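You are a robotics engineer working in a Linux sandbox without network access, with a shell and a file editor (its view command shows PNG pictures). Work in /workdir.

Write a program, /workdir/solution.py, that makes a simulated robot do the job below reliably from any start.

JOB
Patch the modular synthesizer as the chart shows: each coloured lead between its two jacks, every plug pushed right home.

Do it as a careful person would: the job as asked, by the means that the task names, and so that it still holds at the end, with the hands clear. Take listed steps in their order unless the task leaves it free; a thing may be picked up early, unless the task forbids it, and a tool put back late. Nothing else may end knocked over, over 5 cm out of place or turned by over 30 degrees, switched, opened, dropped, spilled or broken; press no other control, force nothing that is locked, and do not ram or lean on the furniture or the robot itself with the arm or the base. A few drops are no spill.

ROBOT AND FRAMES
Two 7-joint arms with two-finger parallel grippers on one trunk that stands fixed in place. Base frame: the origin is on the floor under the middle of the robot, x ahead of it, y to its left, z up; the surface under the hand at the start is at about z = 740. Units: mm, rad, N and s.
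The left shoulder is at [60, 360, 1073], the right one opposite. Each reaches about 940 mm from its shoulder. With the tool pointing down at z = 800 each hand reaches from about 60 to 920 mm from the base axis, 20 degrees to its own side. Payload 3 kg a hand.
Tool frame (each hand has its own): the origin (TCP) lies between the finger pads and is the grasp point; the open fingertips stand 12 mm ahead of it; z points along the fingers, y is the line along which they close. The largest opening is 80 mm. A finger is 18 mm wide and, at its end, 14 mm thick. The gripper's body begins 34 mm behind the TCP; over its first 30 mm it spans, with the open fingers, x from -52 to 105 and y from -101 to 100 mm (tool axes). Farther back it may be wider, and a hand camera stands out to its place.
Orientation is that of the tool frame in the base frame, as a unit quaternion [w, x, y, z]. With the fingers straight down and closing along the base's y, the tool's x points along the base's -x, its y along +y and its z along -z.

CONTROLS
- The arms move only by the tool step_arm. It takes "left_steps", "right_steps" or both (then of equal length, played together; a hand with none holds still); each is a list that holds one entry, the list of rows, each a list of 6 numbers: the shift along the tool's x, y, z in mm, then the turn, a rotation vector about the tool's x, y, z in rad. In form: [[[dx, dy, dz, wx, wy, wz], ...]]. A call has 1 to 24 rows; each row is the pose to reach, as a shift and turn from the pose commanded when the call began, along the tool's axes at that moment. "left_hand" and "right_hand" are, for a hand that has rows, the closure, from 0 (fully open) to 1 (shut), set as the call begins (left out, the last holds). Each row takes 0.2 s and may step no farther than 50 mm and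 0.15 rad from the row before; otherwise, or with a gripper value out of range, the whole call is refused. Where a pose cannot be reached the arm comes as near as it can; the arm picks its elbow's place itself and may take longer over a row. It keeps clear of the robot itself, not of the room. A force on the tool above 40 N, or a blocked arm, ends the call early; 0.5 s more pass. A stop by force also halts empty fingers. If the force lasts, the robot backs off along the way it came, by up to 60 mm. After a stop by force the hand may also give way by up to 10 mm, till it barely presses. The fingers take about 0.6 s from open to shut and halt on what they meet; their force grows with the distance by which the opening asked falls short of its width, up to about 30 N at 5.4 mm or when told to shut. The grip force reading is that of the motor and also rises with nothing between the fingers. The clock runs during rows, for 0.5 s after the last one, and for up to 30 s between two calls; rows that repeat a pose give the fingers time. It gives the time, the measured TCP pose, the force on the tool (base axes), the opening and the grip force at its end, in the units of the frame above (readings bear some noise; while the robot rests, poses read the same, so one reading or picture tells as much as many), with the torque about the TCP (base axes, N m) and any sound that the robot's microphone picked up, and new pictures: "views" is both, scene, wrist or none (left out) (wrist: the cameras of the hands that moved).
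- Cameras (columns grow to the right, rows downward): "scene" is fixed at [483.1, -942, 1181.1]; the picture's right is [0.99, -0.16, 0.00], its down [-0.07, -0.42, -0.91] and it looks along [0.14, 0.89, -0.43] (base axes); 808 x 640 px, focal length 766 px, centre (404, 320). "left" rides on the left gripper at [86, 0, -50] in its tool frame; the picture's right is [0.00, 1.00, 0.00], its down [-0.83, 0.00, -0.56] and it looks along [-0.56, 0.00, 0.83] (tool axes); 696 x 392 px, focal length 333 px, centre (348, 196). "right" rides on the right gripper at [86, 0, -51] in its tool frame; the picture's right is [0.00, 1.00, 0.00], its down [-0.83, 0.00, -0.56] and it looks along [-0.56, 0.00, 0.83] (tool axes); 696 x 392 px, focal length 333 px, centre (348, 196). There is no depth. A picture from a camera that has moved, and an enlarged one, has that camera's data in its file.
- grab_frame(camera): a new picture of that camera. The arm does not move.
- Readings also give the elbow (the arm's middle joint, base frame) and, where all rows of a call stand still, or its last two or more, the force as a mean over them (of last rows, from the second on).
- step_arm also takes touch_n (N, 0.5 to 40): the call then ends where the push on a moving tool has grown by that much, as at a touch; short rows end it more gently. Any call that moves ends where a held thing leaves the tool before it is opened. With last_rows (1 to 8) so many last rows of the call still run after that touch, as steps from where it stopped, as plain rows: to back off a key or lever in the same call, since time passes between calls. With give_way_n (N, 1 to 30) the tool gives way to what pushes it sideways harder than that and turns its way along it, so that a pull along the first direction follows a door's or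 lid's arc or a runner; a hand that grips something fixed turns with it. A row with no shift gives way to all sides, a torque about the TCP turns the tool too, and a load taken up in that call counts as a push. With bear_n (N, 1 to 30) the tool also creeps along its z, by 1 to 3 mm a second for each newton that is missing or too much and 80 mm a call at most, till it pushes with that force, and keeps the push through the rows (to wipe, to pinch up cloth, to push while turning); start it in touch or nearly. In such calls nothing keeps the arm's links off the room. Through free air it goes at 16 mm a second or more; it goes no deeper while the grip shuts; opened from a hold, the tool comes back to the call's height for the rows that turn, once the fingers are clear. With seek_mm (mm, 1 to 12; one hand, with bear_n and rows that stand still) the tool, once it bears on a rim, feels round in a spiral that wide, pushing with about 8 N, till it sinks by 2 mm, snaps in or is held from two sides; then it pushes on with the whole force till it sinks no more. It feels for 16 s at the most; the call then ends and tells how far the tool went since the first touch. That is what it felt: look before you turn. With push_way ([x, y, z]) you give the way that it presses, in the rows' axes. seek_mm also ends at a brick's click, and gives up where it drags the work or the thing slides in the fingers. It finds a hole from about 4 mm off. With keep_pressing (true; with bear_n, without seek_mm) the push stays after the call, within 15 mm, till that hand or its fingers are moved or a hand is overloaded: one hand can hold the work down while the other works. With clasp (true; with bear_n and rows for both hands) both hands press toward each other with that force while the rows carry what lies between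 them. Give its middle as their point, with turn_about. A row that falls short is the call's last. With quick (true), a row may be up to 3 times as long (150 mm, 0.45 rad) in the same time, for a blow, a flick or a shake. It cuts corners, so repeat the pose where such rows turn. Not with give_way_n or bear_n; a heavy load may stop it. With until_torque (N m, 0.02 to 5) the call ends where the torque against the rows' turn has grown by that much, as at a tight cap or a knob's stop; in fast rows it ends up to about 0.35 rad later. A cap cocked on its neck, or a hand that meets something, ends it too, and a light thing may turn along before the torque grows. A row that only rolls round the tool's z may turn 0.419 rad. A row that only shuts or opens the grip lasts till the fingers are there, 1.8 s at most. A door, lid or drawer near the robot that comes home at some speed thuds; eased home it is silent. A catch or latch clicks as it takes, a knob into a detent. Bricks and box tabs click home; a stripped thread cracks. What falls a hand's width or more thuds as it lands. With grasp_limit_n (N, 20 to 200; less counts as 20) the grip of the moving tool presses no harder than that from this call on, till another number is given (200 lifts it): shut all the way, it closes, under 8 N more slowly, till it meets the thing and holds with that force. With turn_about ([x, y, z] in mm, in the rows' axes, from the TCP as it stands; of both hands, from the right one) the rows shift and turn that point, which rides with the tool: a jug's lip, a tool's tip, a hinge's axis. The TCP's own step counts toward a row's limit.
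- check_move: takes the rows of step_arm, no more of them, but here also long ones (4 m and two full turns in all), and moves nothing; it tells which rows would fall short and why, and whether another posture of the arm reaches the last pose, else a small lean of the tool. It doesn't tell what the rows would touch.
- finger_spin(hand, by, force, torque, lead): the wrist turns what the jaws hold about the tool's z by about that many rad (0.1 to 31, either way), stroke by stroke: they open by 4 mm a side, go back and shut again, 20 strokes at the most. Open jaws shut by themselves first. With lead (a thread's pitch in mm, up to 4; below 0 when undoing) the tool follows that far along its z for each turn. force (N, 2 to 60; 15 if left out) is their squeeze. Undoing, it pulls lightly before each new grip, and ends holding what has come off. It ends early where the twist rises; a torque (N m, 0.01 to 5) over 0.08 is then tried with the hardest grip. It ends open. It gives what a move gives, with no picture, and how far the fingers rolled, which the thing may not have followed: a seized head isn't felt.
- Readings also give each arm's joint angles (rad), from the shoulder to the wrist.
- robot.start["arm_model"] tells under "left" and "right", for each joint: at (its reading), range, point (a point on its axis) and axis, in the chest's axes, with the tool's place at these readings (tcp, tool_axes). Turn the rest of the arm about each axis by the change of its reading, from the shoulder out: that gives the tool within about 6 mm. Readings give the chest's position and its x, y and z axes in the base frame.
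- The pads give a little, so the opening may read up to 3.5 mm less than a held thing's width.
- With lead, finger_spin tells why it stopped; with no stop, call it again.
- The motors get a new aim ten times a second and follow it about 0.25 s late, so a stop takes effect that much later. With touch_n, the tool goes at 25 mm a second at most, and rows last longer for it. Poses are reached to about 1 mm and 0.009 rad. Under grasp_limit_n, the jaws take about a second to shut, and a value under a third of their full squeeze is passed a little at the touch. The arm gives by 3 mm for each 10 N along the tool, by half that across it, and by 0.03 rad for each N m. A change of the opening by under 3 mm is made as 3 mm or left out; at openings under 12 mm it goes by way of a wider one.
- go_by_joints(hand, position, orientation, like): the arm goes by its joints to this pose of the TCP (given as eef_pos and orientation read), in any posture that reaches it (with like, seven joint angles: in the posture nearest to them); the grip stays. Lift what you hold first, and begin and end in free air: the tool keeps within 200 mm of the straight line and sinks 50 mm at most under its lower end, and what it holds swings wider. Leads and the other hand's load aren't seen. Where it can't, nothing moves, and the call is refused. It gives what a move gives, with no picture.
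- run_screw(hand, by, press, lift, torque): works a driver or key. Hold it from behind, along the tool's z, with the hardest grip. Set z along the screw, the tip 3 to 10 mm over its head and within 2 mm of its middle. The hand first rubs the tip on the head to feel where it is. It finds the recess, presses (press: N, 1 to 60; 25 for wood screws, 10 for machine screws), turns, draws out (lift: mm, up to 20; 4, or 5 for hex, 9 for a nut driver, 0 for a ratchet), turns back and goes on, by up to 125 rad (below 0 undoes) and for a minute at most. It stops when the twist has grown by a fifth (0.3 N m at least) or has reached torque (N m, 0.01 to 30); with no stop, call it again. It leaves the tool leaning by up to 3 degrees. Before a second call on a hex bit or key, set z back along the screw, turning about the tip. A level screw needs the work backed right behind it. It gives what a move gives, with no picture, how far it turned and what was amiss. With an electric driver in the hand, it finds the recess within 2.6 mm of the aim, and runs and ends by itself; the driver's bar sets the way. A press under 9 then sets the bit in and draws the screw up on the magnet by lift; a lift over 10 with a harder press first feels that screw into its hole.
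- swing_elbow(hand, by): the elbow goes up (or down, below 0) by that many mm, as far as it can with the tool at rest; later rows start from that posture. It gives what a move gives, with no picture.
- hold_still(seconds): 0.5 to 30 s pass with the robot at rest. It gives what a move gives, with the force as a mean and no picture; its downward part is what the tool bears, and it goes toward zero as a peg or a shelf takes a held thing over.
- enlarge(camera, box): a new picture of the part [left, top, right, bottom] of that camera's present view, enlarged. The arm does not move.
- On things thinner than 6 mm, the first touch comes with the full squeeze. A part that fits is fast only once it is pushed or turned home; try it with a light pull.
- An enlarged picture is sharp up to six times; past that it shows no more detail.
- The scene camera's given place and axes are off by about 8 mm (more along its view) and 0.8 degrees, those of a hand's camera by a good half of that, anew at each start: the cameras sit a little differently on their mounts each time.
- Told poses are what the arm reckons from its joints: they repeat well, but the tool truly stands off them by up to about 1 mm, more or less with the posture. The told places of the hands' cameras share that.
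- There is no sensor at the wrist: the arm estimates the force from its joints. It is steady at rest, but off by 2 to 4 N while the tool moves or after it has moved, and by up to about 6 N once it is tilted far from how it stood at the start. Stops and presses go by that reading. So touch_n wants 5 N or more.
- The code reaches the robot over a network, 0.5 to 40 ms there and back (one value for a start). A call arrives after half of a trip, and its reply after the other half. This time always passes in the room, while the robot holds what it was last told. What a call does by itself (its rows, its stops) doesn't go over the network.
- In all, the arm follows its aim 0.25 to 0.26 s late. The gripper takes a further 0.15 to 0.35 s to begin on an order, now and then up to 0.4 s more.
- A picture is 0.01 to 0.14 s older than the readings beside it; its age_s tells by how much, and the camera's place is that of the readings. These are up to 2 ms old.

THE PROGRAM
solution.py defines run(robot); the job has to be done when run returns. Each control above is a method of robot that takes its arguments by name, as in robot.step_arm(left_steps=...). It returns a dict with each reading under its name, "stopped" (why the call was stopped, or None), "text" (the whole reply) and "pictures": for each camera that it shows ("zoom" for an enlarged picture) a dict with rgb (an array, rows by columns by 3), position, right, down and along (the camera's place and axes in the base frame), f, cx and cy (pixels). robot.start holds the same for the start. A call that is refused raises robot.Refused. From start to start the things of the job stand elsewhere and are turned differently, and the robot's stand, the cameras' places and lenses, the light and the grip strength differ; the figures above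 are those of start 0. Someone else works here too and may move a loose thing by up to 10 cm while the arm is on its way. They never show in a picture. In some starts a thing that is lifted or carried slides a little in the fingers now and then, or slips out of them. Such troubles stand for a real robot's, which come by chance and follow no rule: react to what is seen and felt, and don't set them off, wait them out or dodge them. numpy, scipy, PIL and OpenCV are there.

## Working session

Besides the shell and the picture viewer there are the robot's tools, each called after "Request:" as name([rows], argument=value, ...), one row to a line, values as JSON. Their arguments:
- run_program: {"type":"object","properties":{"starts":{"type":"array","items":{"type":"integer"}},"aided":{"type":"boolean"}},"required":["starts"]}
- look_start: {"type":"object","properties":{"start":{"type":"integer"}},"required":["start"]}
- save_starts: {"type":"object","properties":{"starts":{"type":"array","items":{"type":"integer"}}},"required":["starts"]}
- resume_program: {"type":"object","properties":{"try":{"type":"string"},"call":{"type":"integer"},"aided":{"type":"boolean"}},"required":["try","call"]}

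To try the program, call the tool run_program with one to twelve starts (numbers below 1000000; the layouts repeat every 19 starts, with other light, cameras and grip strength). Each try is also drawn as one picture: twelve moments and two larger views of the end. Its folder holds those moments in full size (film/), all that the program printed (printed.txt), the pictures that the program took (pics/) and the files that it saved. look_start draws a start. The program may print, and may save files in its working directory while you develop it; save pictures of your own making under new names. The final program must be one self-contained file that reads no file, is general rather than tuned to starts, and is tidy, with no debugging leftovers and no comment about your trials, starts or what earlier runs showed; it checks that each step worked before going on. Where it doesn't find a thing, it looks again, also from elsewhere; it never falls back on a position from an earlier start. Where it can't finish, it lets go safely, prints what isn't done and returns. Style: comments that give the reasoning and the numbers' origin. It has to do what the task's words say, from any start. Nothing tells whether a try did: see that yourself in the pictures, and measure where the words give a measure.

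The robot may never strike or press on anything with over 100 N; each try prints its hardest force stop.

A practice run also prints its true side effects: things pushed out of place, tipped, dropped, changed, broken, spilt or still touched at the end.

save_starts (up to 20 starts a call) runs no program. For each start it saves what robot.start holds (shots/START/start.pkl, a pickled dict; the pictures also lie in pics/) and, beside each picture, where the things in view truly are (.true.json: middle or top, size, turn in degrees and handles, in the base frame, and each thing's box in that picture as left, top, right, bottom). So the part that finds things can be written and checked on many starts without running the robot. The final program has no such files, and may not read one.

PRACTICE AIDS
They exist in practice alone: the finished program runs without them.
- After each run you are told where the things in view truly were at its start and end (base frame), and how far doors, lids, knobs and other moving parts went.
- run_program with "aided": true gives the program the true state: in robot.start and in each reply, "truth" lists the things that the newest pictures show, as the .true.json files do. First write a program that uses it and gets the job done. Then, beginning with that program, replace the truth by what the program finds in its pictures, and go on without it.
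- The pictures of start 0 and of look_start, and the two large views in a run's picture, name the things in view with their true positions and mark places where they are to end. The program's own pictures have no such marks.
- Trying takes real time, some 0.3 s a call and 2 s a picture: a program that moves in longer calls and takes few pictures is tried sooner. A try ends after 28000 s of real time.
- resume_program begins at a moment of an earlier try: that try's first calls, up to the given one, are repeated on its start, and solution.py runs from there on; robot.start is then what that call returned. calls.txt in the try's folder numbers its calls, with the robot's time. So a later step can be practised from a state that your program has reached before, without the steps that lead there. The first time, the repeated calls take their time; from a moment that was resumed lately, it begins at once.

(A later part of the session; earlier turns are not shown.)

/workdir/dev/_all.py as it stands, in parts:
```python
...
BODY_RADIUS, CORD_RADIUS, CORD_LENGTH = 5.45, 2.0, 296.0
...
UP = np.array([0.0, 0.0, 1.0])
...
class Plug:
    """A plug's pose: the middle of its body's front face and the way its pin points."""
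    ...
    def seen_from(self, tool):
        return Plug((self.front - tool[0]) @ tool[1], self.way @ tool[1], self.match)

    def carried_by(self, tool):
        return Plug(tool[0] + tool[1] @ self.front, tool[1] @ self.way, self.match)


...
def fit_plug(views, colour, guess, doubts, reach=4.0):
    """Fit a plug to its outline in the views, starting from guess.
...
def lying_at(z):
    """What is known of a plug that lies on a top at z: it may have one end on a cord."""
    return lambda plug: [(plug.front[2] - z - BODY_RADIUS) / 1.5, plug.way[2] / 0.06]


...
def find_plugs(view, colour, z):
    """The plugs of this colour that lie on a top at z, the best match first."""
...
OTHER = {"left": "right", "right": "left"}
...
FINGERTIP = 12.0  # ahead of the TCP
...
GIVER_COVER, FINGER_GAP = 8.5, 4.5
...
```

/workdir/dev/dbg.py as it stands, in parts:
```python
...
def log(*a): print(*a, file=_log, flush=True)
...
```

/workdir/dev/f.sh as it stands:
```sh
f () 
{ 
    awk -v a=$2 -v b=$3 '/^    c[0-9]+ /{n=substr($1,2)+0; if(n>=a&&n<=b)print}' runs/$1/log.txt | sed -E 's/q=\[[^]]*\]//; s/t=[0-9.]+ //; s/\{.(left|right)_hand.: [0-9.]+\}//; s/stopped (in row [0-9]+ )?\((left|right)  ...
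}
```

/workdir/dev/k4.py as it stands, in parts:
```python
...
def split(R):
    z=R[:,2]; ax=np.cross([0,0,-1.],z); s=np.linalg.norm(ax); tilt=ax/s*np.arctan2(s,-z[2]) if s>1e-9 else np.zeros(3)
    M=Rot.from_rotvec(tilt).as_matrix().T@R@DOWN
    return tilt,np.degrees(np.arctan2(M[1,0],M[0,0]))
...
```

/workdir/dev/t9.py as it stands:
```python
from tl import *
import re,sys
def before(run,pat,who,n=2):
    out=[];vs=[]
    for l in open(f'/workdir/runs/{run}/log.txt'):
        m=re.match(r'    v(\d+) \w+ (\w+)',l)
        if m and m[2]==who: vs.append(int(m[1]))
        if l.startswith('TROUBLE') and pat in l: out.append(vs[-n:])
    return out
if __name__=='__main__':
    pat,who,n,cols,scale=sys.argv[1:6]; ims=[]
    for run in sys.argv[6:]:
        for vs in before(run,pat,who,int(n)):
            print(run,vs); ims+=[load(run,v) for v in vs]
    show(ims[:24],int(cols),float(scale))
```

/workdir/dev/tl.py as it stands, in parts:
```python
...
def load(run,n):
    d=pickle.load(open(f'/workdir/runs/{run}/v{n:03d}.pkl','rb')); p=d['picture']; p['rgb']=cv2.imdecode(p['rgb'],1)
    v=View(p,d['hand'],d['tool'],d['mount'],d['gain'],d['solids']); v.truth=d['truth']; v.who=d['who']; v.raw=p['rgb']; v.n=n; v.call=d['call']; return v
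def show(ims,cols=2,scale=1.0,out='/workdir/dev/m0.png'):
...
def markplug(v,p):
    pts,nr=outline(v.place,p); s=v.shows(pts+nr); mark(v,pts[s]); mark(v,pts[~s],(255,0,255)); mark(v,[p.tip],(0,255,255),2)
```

View /workdir/dev/m0.png

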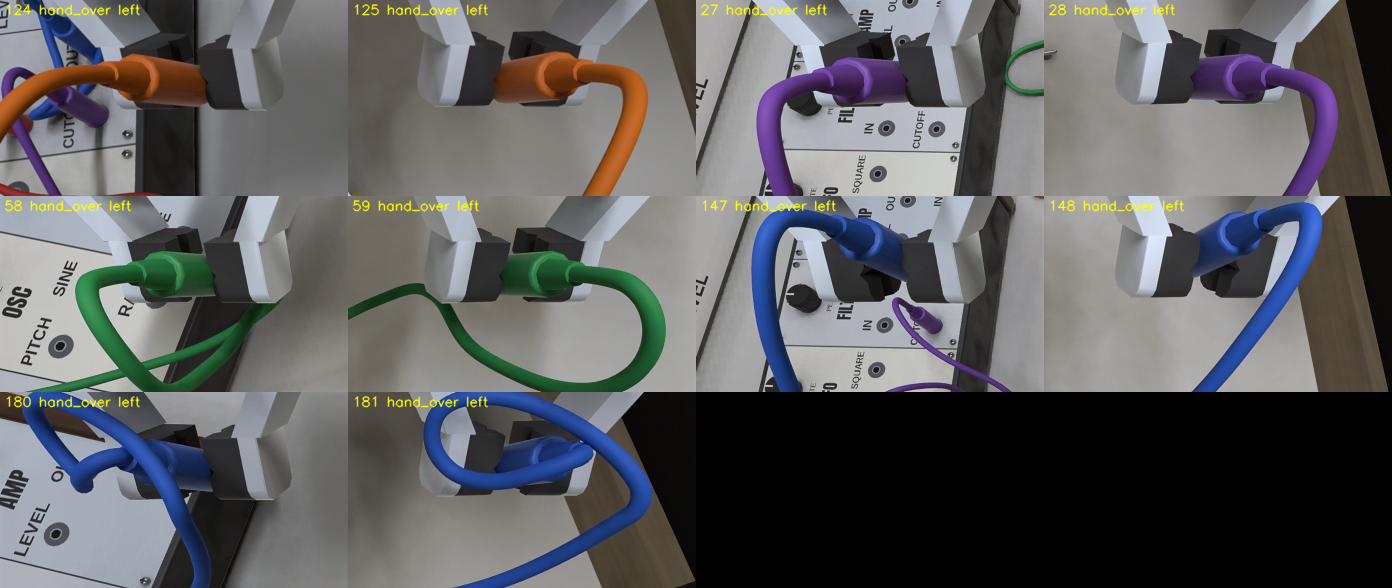

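```bash
cd /workdir/dev; cat ../src/e_plug.py
```

```text
# ---------------------------------------------------------------------------- plugs

class Plug:
    """A plug's pose: the middle of its body's front face and the way its pin points."""

    def __init__(self, front, way, match=1.0):
        self.front, self.way, self.match = np.array(front, float), unit(way), match

    @property
    def tip(self):
        return self.front + PIN * self.way

    @property
    def middle(self):
        return self.front - BODY / 2 * self.way

    def seen_from(self, tool):
        return Plug((self.front - tool[0]) @ tool[1], self.way @ tool[1], self.match)

    def carried_by(self, tool):
        return Plug(tool[0] + tool[1] @ self.front, tool[1] @ self.way, self.match)


def outline(eye, plug):
    """Points on a plug's coloured outline as seen from eye, and their outward normals.

    The pin is bare metal and hardly shows against table or panel, so it is left out.
    """
    sight = unit(plug.middle - eye)
    side = unit(np.cross(plug.way, sight))
    ahead = unit(plug.way - (plug.way @ sight) * sight)
    rim = np.cross(plug.way, side)
    rim *= np.sign(rim @ ahead + 1e-9)
    slant = abs(plug.way @ sight)
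    rings = [(back, BODY_RADIUS) for back in np.arange(1.5, BODY - 1, 1.5)]
    hidden = 1.5 + 4.0 * slant / np.sqrt(1.001 - slant ** 2)  # of the sleeve, by the body's edge
    rings += [(BODY + back, 3.7 - 0.13 * back) for back in np.arange(hidden, SLEEVE - 0.9, 1.5)]
    points = [plug.front - back * plug.way + sign * radius * side
              for back, radius in rings for sign in (-1, 1)]
    normals = [sign * side for _ in rings for sign in (-1, 1)]
    for share in (0.1, 0.3, 0.45, 0.55, 0.65, 0.75, 0.82):
        rest = np.sqrt(1 - share ** 2)
        for sign in (-1, 1):
            spoke = BODY_RADIUS * (sign * share * side + rest * rim)
            normal = unit(sign * share * slant * side + rest * ahead)
            if share > 0.4 or plug.way @ sight > 0:  # else the pin is in front of the rim
                points.append(plug.front + spoke)
                normals.append(normal)
            if share > 0.7:  # the shoulder, beside the sleeve
                points.append(plug.front - BODY * plug.way - spoke)
                normals.append(-normal)
    return np.array(points), np.array(normals)


def find_edges(view, colour, points, normals, reach):
    """How far along each normal (mm) the colour ends, nearest to the point; NaN if it doesn't."""
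    pixel = np.linalg.norm(points[0] - view.place) / view.f
    step = pixel / 2
    offsets = np.arange(-np.ceil(reach / step) - 8, np.ceil(reach / step) + 9) * step
    lines = points[:, None] + normals[:, None] * offsets[:, None]
    inside = cv2.blur(view.sample(view.mask(colour), lines), (5, 1))
    ends = (inside[:, :-1] >= 0.5) & (inside[:, 1:] < 0.5) & (np.abs(offsets[1:]) <= reach + pixel)
    end = np.where(ends, np.abs(offsets[1:]), np.inf).argmin(1)
    # The mask's border moves with blur and shade; the steepest change beside it does not.
    channels = [view.sample(np.ascontiguousarray(view.rgb[..., k]), lines) for k in range(3)]
    change = cv2.GaussianBlur(np.linalg.norm(np.diff(channels, axis=2), axis=0), (7, 1), 1.5)
    beside = np.abs(np.arange(change.shape[1]) - end[:, None]) <= 3
    weight = np.where(beside, change, 0) ** 4 + beside * 1e-9
    found = weight @ (offsets[1:] - step / 2) / weight.sum(1)
    return np.where(ends.any(1), found, np.nan)


def fit_plug(views, colour, guess, doubts, reach=4.0):
    """Fit a plug to its outline in the views, starting from guess.

    doubts(plug) gives what else is known about it, as errors in standard deviations. The result's
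    match is the share of the outline in sight that lies on an edge of the colour.
    """
    across = np.linalg.svd(guess.way[None])[2][1:]

    def posed(x):
        return Plug(guess.front + x[:3], guess.way + x[3:5] / 20 @ across)

    x, match = np.zeros(5), 0.0
    for reach in (reach, reach, reach / 2, reach / 2, 1.0, 0.7):
        plug, edges, in_sight = posed(x), [], 0
        for view in views:
            points, normals = outline(view.place, plug)
            shown = view.shows(points + normals)
            in_sight += shown.sum()
            offsets = find_edges(view, colour, points, normals, reach)
            used = shown & np.isfinite(offsets)
            arms = points[used] - plug.front
            edges.append((arms, normals[used], offsets[used]))
        arms, normals, offsets = (np.concatenate(part) for part in zip(*edges))
        if len(offsets) < 8:
            return Plug(guess.front, guess.way, 0.0)

        def misses(x):
            moved = posed(x)
            swing = np.cross(plug.way, moved.way)
            shifts = moved.front - plug.front + np.cross(swing, arms)
            return (shifts * normals).sum(1) - offsets

        scale = max(reach / 3, 0.2)
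        x = least_squares(lambda x: np.append(np.arctan(misses(x) / scale) * scale / 0.3,
                                              doubts(posed(x))), x).x
        match = (np.abs(misses(x)) < 0.6).sum() / max(in_sight, 1)
    return Plug(posed(x).front, posed(x).way, match)


def lying_at(z):
    """What is known of a plug that lies on a top at z: it may have one end on a cord."""
    return lambda plug: [(plug.front[2] - z - BODY_RADIUS) / 1.5, plug.way[2] / 0.06]


def fit_standing(view, colour, jack):
    """The plug that stands in the jack at this place; only its height is open."""
    def doubts(plug):
        return [*(plug.front - jack) / [0.3, 0.3, 20.0], *plug.way[:2] / 0.03]

    return max((fit_plug([view], colour, Plug(jack + proud * UP, -UP), doubts, 3.0)
                for proud in (0, 4, 8)), key=lambda plug: plug.match)


def find_plugs(view, colour, z):
    """The plugs of this colour that lie on a top at z, the best match first."""
    corners = view.on_plane([[0, 0], [695, 0], [0, 391], [695, 391]], z)
    low, high = np.clip([corners.min(0), corners.max(0)], [200, -620, z], [1000, 620, z])
    if min(high[:2] - low[:2]) < 30:
        return []
    points = grid((low[0], high[0]), (low[1], high[1]), z + BODY_RADIUS)
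    mask = view.mask(colour)
    thick = cv2.blur(view.sample(mask, points), (7, 7))
    count, labels = cv2.connectedComponents(np.uint8(thick > 0.85))
    plugs = []
    for label in range(1, count):
        blob = points[labels == label]
        if not 8 < len(blob) < 900:
            continue
        shifts = grid((-9, 10), (-9, 10), 0, 1.5).reshape(-1, 1, 3)
        best = (0.0, None)
        for angle in range(0, 360, 8):
            plug = Plug(blob.mean(0) + BODY / 2 * level(angle), level(angle))
            edge, normals = outline(view.place, plug)
            cord = plug.front - np.arange(BODY, BODY + SLEEVE + 6, 2.0)[:, None] * plug.way
            step = (view.sample(mask, edge - 1.8 * normals + shifts)
                    * (1 - view.sample(mask, edge + 1.8 * normals + shifts))).mean(1)
            scores = step * (0.4 + 0.6 * view.sample(mask, cord + shifts).mean(1))
            if scores.max() > best[0]:
                best = (scores.max(), Plug(plug.front + shifts[scores.argmax(), 0], plug.way))
        if best[0] > 0.55:
            plug = fit_plug([view], colour, best[1], lying_at(z), 2.0)
            plugs.append(Plug(plug.front, plug.way, best[0]))
    return sorted(plugs, key=lambda plug: -plug.match)
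```

```bash
cd /workdir/dev; cat > t10.py <<'E'
from tl import *
import re,sys
def handovers(run):
    L=open(f'/workdir/runs/{run}/log.txt').read().split('== round')
    for r in L:
        vs=[int(x) for x in re.findall(r'v(\d+) \w+ hand_over',r)]
        if len(vs)==2: yield vs,re.search(r'ROUND (\w+)',r)[1],'sit right' in r
def fit(run,vs,colour):
    views=[load(run,v) for v in vs]
    giver=OTHER[views[0].hand]
    s=views[0].solids; pose=s[0][:2] if giver=='left' else s[-1][:2]
    expected = Plug([GIVER_COVER - 9, 0, FINGERTIP - BODY_RADIUS], [1, 0, 0]).carried_by(pose); way=expected.way
    def doubts(plug):
        return [*(plug.front - expected.front) / 8, *(plug.way - expected.way) / 0.2]
    guesses = [Plug(expected.front + slid * way, way) for slid in (0, 5, -5)]
    plug = max((fit_plug(views, colour, guess, doubts, 5.0) for guess in guesses), key=lambda plug: plug.match)
    return views,plug,plug.seen_from(pose)
if __name__=='__main__':
  ims=[]
  for run in sys.argv[1:]:
    for vs,colour,bad in handovers(run):
        views,plug,s=fit(run,vs,colour)
        print(run[4:],vs[0],colour[:3],views[0].hand[0],'BAD' if bad else '',round(plug.match,2),s.front.round(1),round(np.degrees(np.arcsin(s.way[1]))),round(np.degrees(np.arcsin(s.way[2]))))
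        if bad:
            for v in views: markplug(v,plug)
            ims+=views
  show(ims,4,.5)
E
python3 t10.py 016_start0 016_start2 016_start5
```

```text
start0 31 gre l  0.9 [0.7 2.  5.3] 3 -2
start0 40 gre r  0.98 [-1.4  1.   5.6] 0 -7
start0 53 blu l  0.86 [1.6 1.3 5.4] 2 8
start0 62 blu l  0.84 [0.7 1.1 5.6] 1 1
start0 71 pur l  0.85 [1.6 2.2 5.5] 2 0
start0 80 pur l  0.81 [1.7 1.  5.3] 1 -2
start0 93 red l  0.9 [-0.5  1.2  6.2] 1 -2
start0 106 red l  0.84 [0.4 2.  5.3] 2 -2
start0 115 ora l  0.97 [0.7 0.5 5.8] 0 -2
start0 124 ora l BAD 0.82 [-2.6 -8.1  3.7] -19 16
start0 135 ora l  0.82 [3.  0.4 6.7] 0 16
start0 160 yel l  0.85 [1.  0.8 5.6] 1 -1
start2 27 pur l BAD 0.8 [3.4 0.1 4.3] -2 12
start2 33 gre l  0.89 [0.6 1.9 4.7] 3 -1
start2 58 gre l BAD 0.82 [5.6 1.2 5.5] 0 14
start2 68 gre r  0.83 [ 2.2 -0.6  4.8] -4 14
start2 115 pur l  0.85 [1.1 2.6 5.7] 2 0
start2 132 pur l  0.88 [1.2 0.3 5.7] 1 0
start2 147 blu l BAD 0.0 [-0.5  0.   6.5] 0 0
start2 153 blu l  0.92 [2.3 1.9 5.2] 4 14
start2 162 blu r  0.82 [0.2 1.9 5.5] 2 -2
start2 168 blu r  0.68 [0.7 0.3 5.5] -2 -1
start2 174 blu r  0.91 [-0.5  1.9  4.3] 2 -3
start2 180 blu l BAD 0.62 [3.9 2.  5.3] 6 19
start2 209 red l  0.86 [1.8 1.6 5.4] 2 -1
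start5 25 pur r  0.9 [ 0.3 -1.4  6. ] -2 -1
start5 34 pur l  0.85 [-0.8  0.6  6.5] 1 0
start5 45 gre l  0.93 [-1.5  0.   6.7] 1 -1
start5 54 gre l  0.89 [-0.5  0.2  6.6] 0 -1
start5 69 blu l  0.97 [ 0.6 -1.7  6.5] -4 11
start5 78 blu r  0.89 [ 0.1 -0.9  6.4] 0 -2
start5 84 blu r  0.88 [-0.9  0.5  5.6] 4 -3
start5 90 blu r  0.8 [ 0.9 -1.1  6.4] -1 -1
start5 173 red l  0.91 [-1.  -1.6  5.6] -4 -2
start5 182 red l  0.92 [-1.7 -1.6  5.2] -3 -3
start5 191 ora l  1.0 [-0.7  0.3  6.9] 0 -5
start5 256 yel l  0.89 [-0.6 -0.3  6.4] 1 -1
```

```bash
cd /workdir/dev; python3 t9.py "did not go" insert 8 4 0.5 016_start2; grep "insert green 6" ../runs/016_start2/log.txt; cd ..; . dev/f.sh; f 016_start2 384 400
```

```text
016_start2 [71, 72, 73, 74, 75, 76, 77, 78]
    insert green 6 snap False proud 11.16 off [ 3.  -3.6 -2.8] match 0.8
    insert green 6 snap False proud 10.41 off [ 1.9 -4.7 -3.6] match 0.64
    insert green 6 snap False proud 14.99 off [ 2.4 -3.6  1. ] match 0.85
    insert green 6 snap False proud 14.13 off [ 0.5 -1.4  0.1] match 0.92
 c384 hand_over L p=[549.8 213. 962.5] F=[-2.4 -1.6 -1.4] op=30.3 ey=366 
 c385 unwind L p=[ 429.7 422.2 1150.3] F=[ 0.5 -1.1 -0.6] op=30.3 ey=343 {'hand': 'left'} 
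 c386 insert R p=[626.1 68.3 929.5] F=[0. 1. 0.4] op=10.2 ey=-222 
 c387 insert R p=[680.9 47.4 902.6] F=[-0.1 1. 0.3] op=9.9 ey=-178 
 c389 insert R p=[681. 46.6 849.8] F=[-0.1 1.6 0. ] op=9.9 ey=-171 
 c391 insert R p=[679. 46.3 831.2] F=[0.2 0.1 1.3] op=9.9 ey=-169 
 c392 insert R p=[682.3 43.1 824.8] F=[-0.7 1.3 -0.3] op=10.2 ey=-169 {'bear_n': 12, 'seek_mm': 4} ['the right tool went
 c394 insert R p=[679.4 46.6 843. ] F=[-0.4 1.4 -1.4] op=10.2 ey=-172 
 c396 insert R p=[679.5 44.6 830.9] F=[0.1 1.7 1.2] op=10.2 ey=-171 
 c397 insert R p=[683. 39.8 825.8] F=[0.3 1. 0.7] op=10.5 ey=-174 {'bear_n': 12, 'seek_mm': 5} ['the right tool went sin
 c399 insert R p=[681.5 45.3 845.1] F=[-0.3 0.9 -1.2] op=10.5 ey=-174 
```

View /workdir/dev/m0.png

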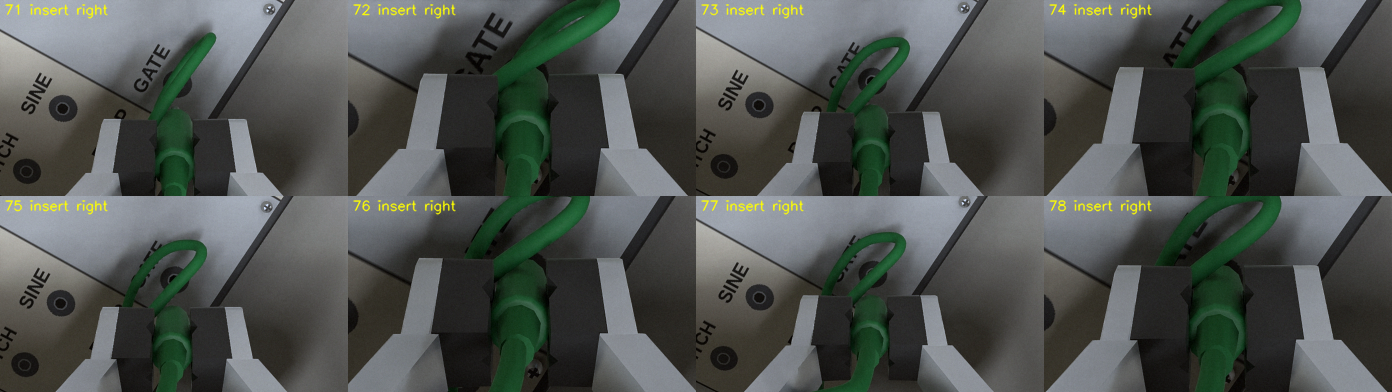

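```bash
cd /workdir/dev; python3 t9.py "closed to" aim 1 3 0.66 016_start12 016_start3; cp m0.png m1.png; python3 t9.py "not where" aim 1 3 0.66 016_start0 016_start2 016_start12
```

```text
016_start12 [47]
016_start12 [54]
016_start12 [80]
016_start12 [114]
016_start12 [120]
016_start3 [166]
016_start0 [129]
016_start2 [185]
016_start2 [189]
016_start2 [193]
016_start2 [197]
016_start2 [204]
016_start12 [172]
016_start12 [176]
```

View /workdir/dev/m1.png

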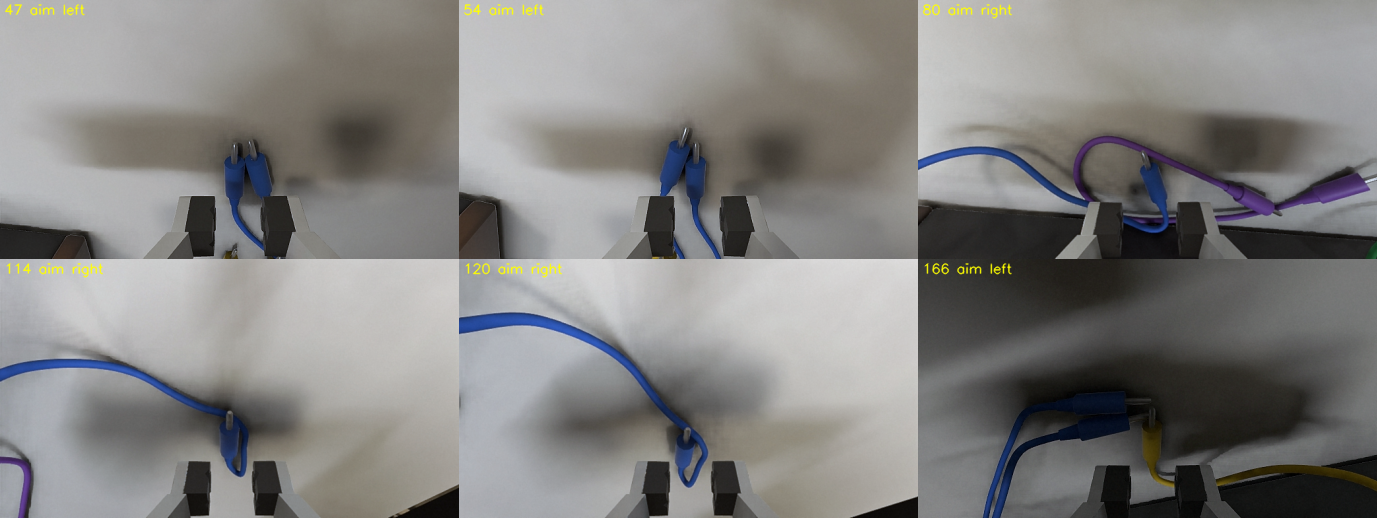

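View /workdir/dev/m0.png

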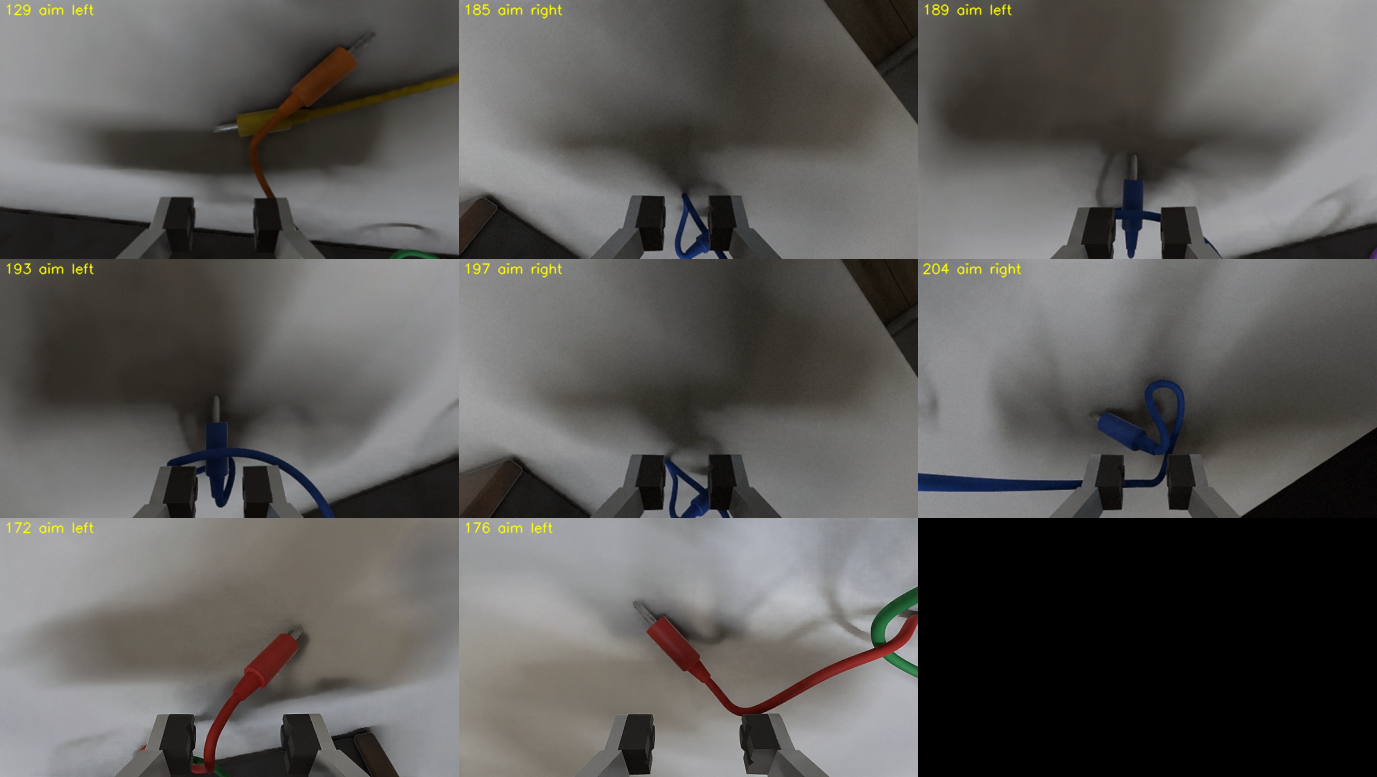

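```bash
cd /workdir/dev; cat ed.py; cat > t11.py <<'E'
from tl import *
import re,sys
from t10 import fit
for run in sys.argv[1:]:
    L=open(f'/workdir/runs/{run}/log.txt').read().split('== round')
    for r in L:
        vs=[int(x) for x in re.findall(r'v(\d+) \w+ hand_over',r)]
        if len(vs)!=2: continue
        colour=re.search(r'ROUND (\w+)',r)[1]
        a=[load(run,int(x)) for x in re.findall(r'v(\d+) \w+ aim',r)]
        views,plug,s=fit(run,vs,colour)
        v=a[-1]; P=find_plugs(v,colour,740.4)
        p=min(P,key=lambda p:np.linalg.norm(p.front[:2]-v.tool[0][:2]))
        flat=fit_plug([v],colour,p,lying_at(740.4),2.0)
        free=lambda plug:[(plug.front[2]-740.4-BODY_RADIUS)/3, plug.way[2]/0.3]
        st=max((fit_plug(a[-2:],colour,Plug(p.front+k*3*p.way,p.way-k*.25*UP),free,2.0) for k in (0,1)),key=lambda p:p.match)
        print(run[4:],vs[0],colour[:3],'PIN' if 'pinned True' in r else '   ','swing',round(np.degrees(np.arcsin(s.way[2]))),'x',round(s.front[0],1),'| flat',round(flat.match,2),'| stereo',round(st.match,2),'pitch',round(np.degrees(np.arcsin(-st.way[2]))),'z',round(st.front[2],1),'dx',round((st.front-flat.front)@flat.way,1))
E
python3 t11.py 016_start0 016_start2
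```

```text
def sub(f,a,b):
    f='/workdir/src/'+f; s=open(f).read(); assert s.count(a)==1,(f,a,s.count(a)); open(f,'w').write(s.replace(a,b))
def between(f,a,b,new):
    f='/workdir/src/'+f; s=open(f).read(); assert s.count(a)==1,(a,s.count(a)); i=s.index(a); j=s.index(b,i) if b else len(s); open(f,'w').write(s[:i]+new+s[j:])
start0 31 gre PIN swing -2 x 0.7 | flat 0.94 | stereo 0.93 pitch -2 z 745.9 dx -0.1
start0 40 gre     swing -7 x -1.4 | flat 0.62 | stereo 0.84 pitch -6 z 745.7 dx -0.4
start0 53 blu     swing 8 x 1.6 | flat 0.96 | stereo 0.94 pitch 5 z 746.3 dx 0.2
start0 62 blu     swing 1 x 0.7 | flat 0.98 | stereo 0.95 pitch 0 z 744.6 dx -1.1
start0 71 pur     swing 0 x 1.6 | flat 0.92 | stereo 0.88 pitch 1 z 745.0 dx -0.7
start0 80 pur     swing -2 x 1.7 | flat 0.94 | stereo 0.93 pitch -3 z 747.0 dx 0.7
start0 93 red     swing -2 x -0.5 | flat 0.94 | stereo 0.99 pitch -1 z 745.1 dx -0.8
start0 106 red     swing -2 x 0.4 | flat 0.94 | stereo 0.95 pitch -1 z 746.0 dx 0.1
start0 115 ora     swing -2 x 0.7 | flat 0.96 | stereo 0.89 pitch -2 z 744.7 dx -1.1
start0 124 ora     swing 16 x -2.6 | flat 0.77 | stereo 0.96 pitch 23 z 744.0 dx 0.6
start0 135 ora     swing 16 x 3.0 | flat 0.77 | stereo 0.93 pitch 17 z 745.0 dx 0.6
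start0 160 yel     swing -1 x 1.0 | flat 0.92 | stereo 0.94 pitch -2 z 744.6 dx -1.2
start2 27 pur PIN swing 12 x 3.4 | flat 0.71 | stereo 0.91 pitch 12 z 745.8 dx 0.3
start2 33 gre PIN swing -1 x 0.6 | flat 0.94 | stereo 0.92 pitch 0 z 743.4 dx -2.1
start2 58 gre     swing 14 x 5.6 | flat 0.79 | stereo 0.83 pitch -7 z 741.3 dx -1.2
start2 68 gre     swing 14 x 2.2 | flat 0.75 | stereo 0.93 pitch 13 z 745.7 dx 0.6
start2 115 pur     swing 0 x 1.1 | flat 0.9 | stereo 0.93 pitch -3 z 746.0 dx 0.1
start2 132 pur     swing 0 x 1.2 | flat 0.88 | stereo 0.89 pitch -4 z 745.4 dx -0.6
start2 147 blu PIN swing 0 x -0.5 | flat 0.5 | stereo 0.94 pitch 42 z 742.7 dx 1.1
start2 153 blu PIN swing 14 x 2.3 | flat 0.75 | stereo 0.9 pitch 15 z 745.0 dx 0.2
start2 162 blu     swing -2 x 0.2 | flat 0.94 | stereo 0.92 pitch -1 z 744.2 dx -1.5
start2 168 blu     swing -1 x 0.7 | flat 0.88 | stereo 0.92 pitch -2 z 744.3 dx -1.5
start2 174 blu     swing -3 x -0.5 | flat 0.94 | stereo 0.9 pitch 1 z 741.7 dx -3.8
start2 180 blu     swing 19 x 3.9 | flat 0.77 | stereo 0.97 pitch 16 z 744.0 dx -0.4
start2 209 red     swing -1 x 1.8 | flat 0.92 | stereo 0.97 pitch -4 z 746.4 dx 0.3
```

```bash
cd /workdir/dev; python3 - <<'E'
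from tl import *
import re
def surveys(run,rounds):
    L=open(f'/workdir/runs/{run}/log.txt').read().split('== round')
    return [[int(x) for x in re.findall(r'v(\d+) \w+ survey',L[r])] for r in rounds]
ims=[]
for vs in surveys('016_start2',[16,17,18]): print(vs); ims.append(load('016_start2',vs[0]))
for vs in surveys('016_start0',[33,34]): print(vs); ims.append(load('016_start0',vs[0]))
for vs in surveys('016_start5',[24]): print(vs); ims.append(load('016_start5',vs[1]))
show(ims,3,0.66)
E
```

```text
[79, 80]
[87, 88]
[95, 96]
[169, 170]
[187, 188]
[104, 105]
```

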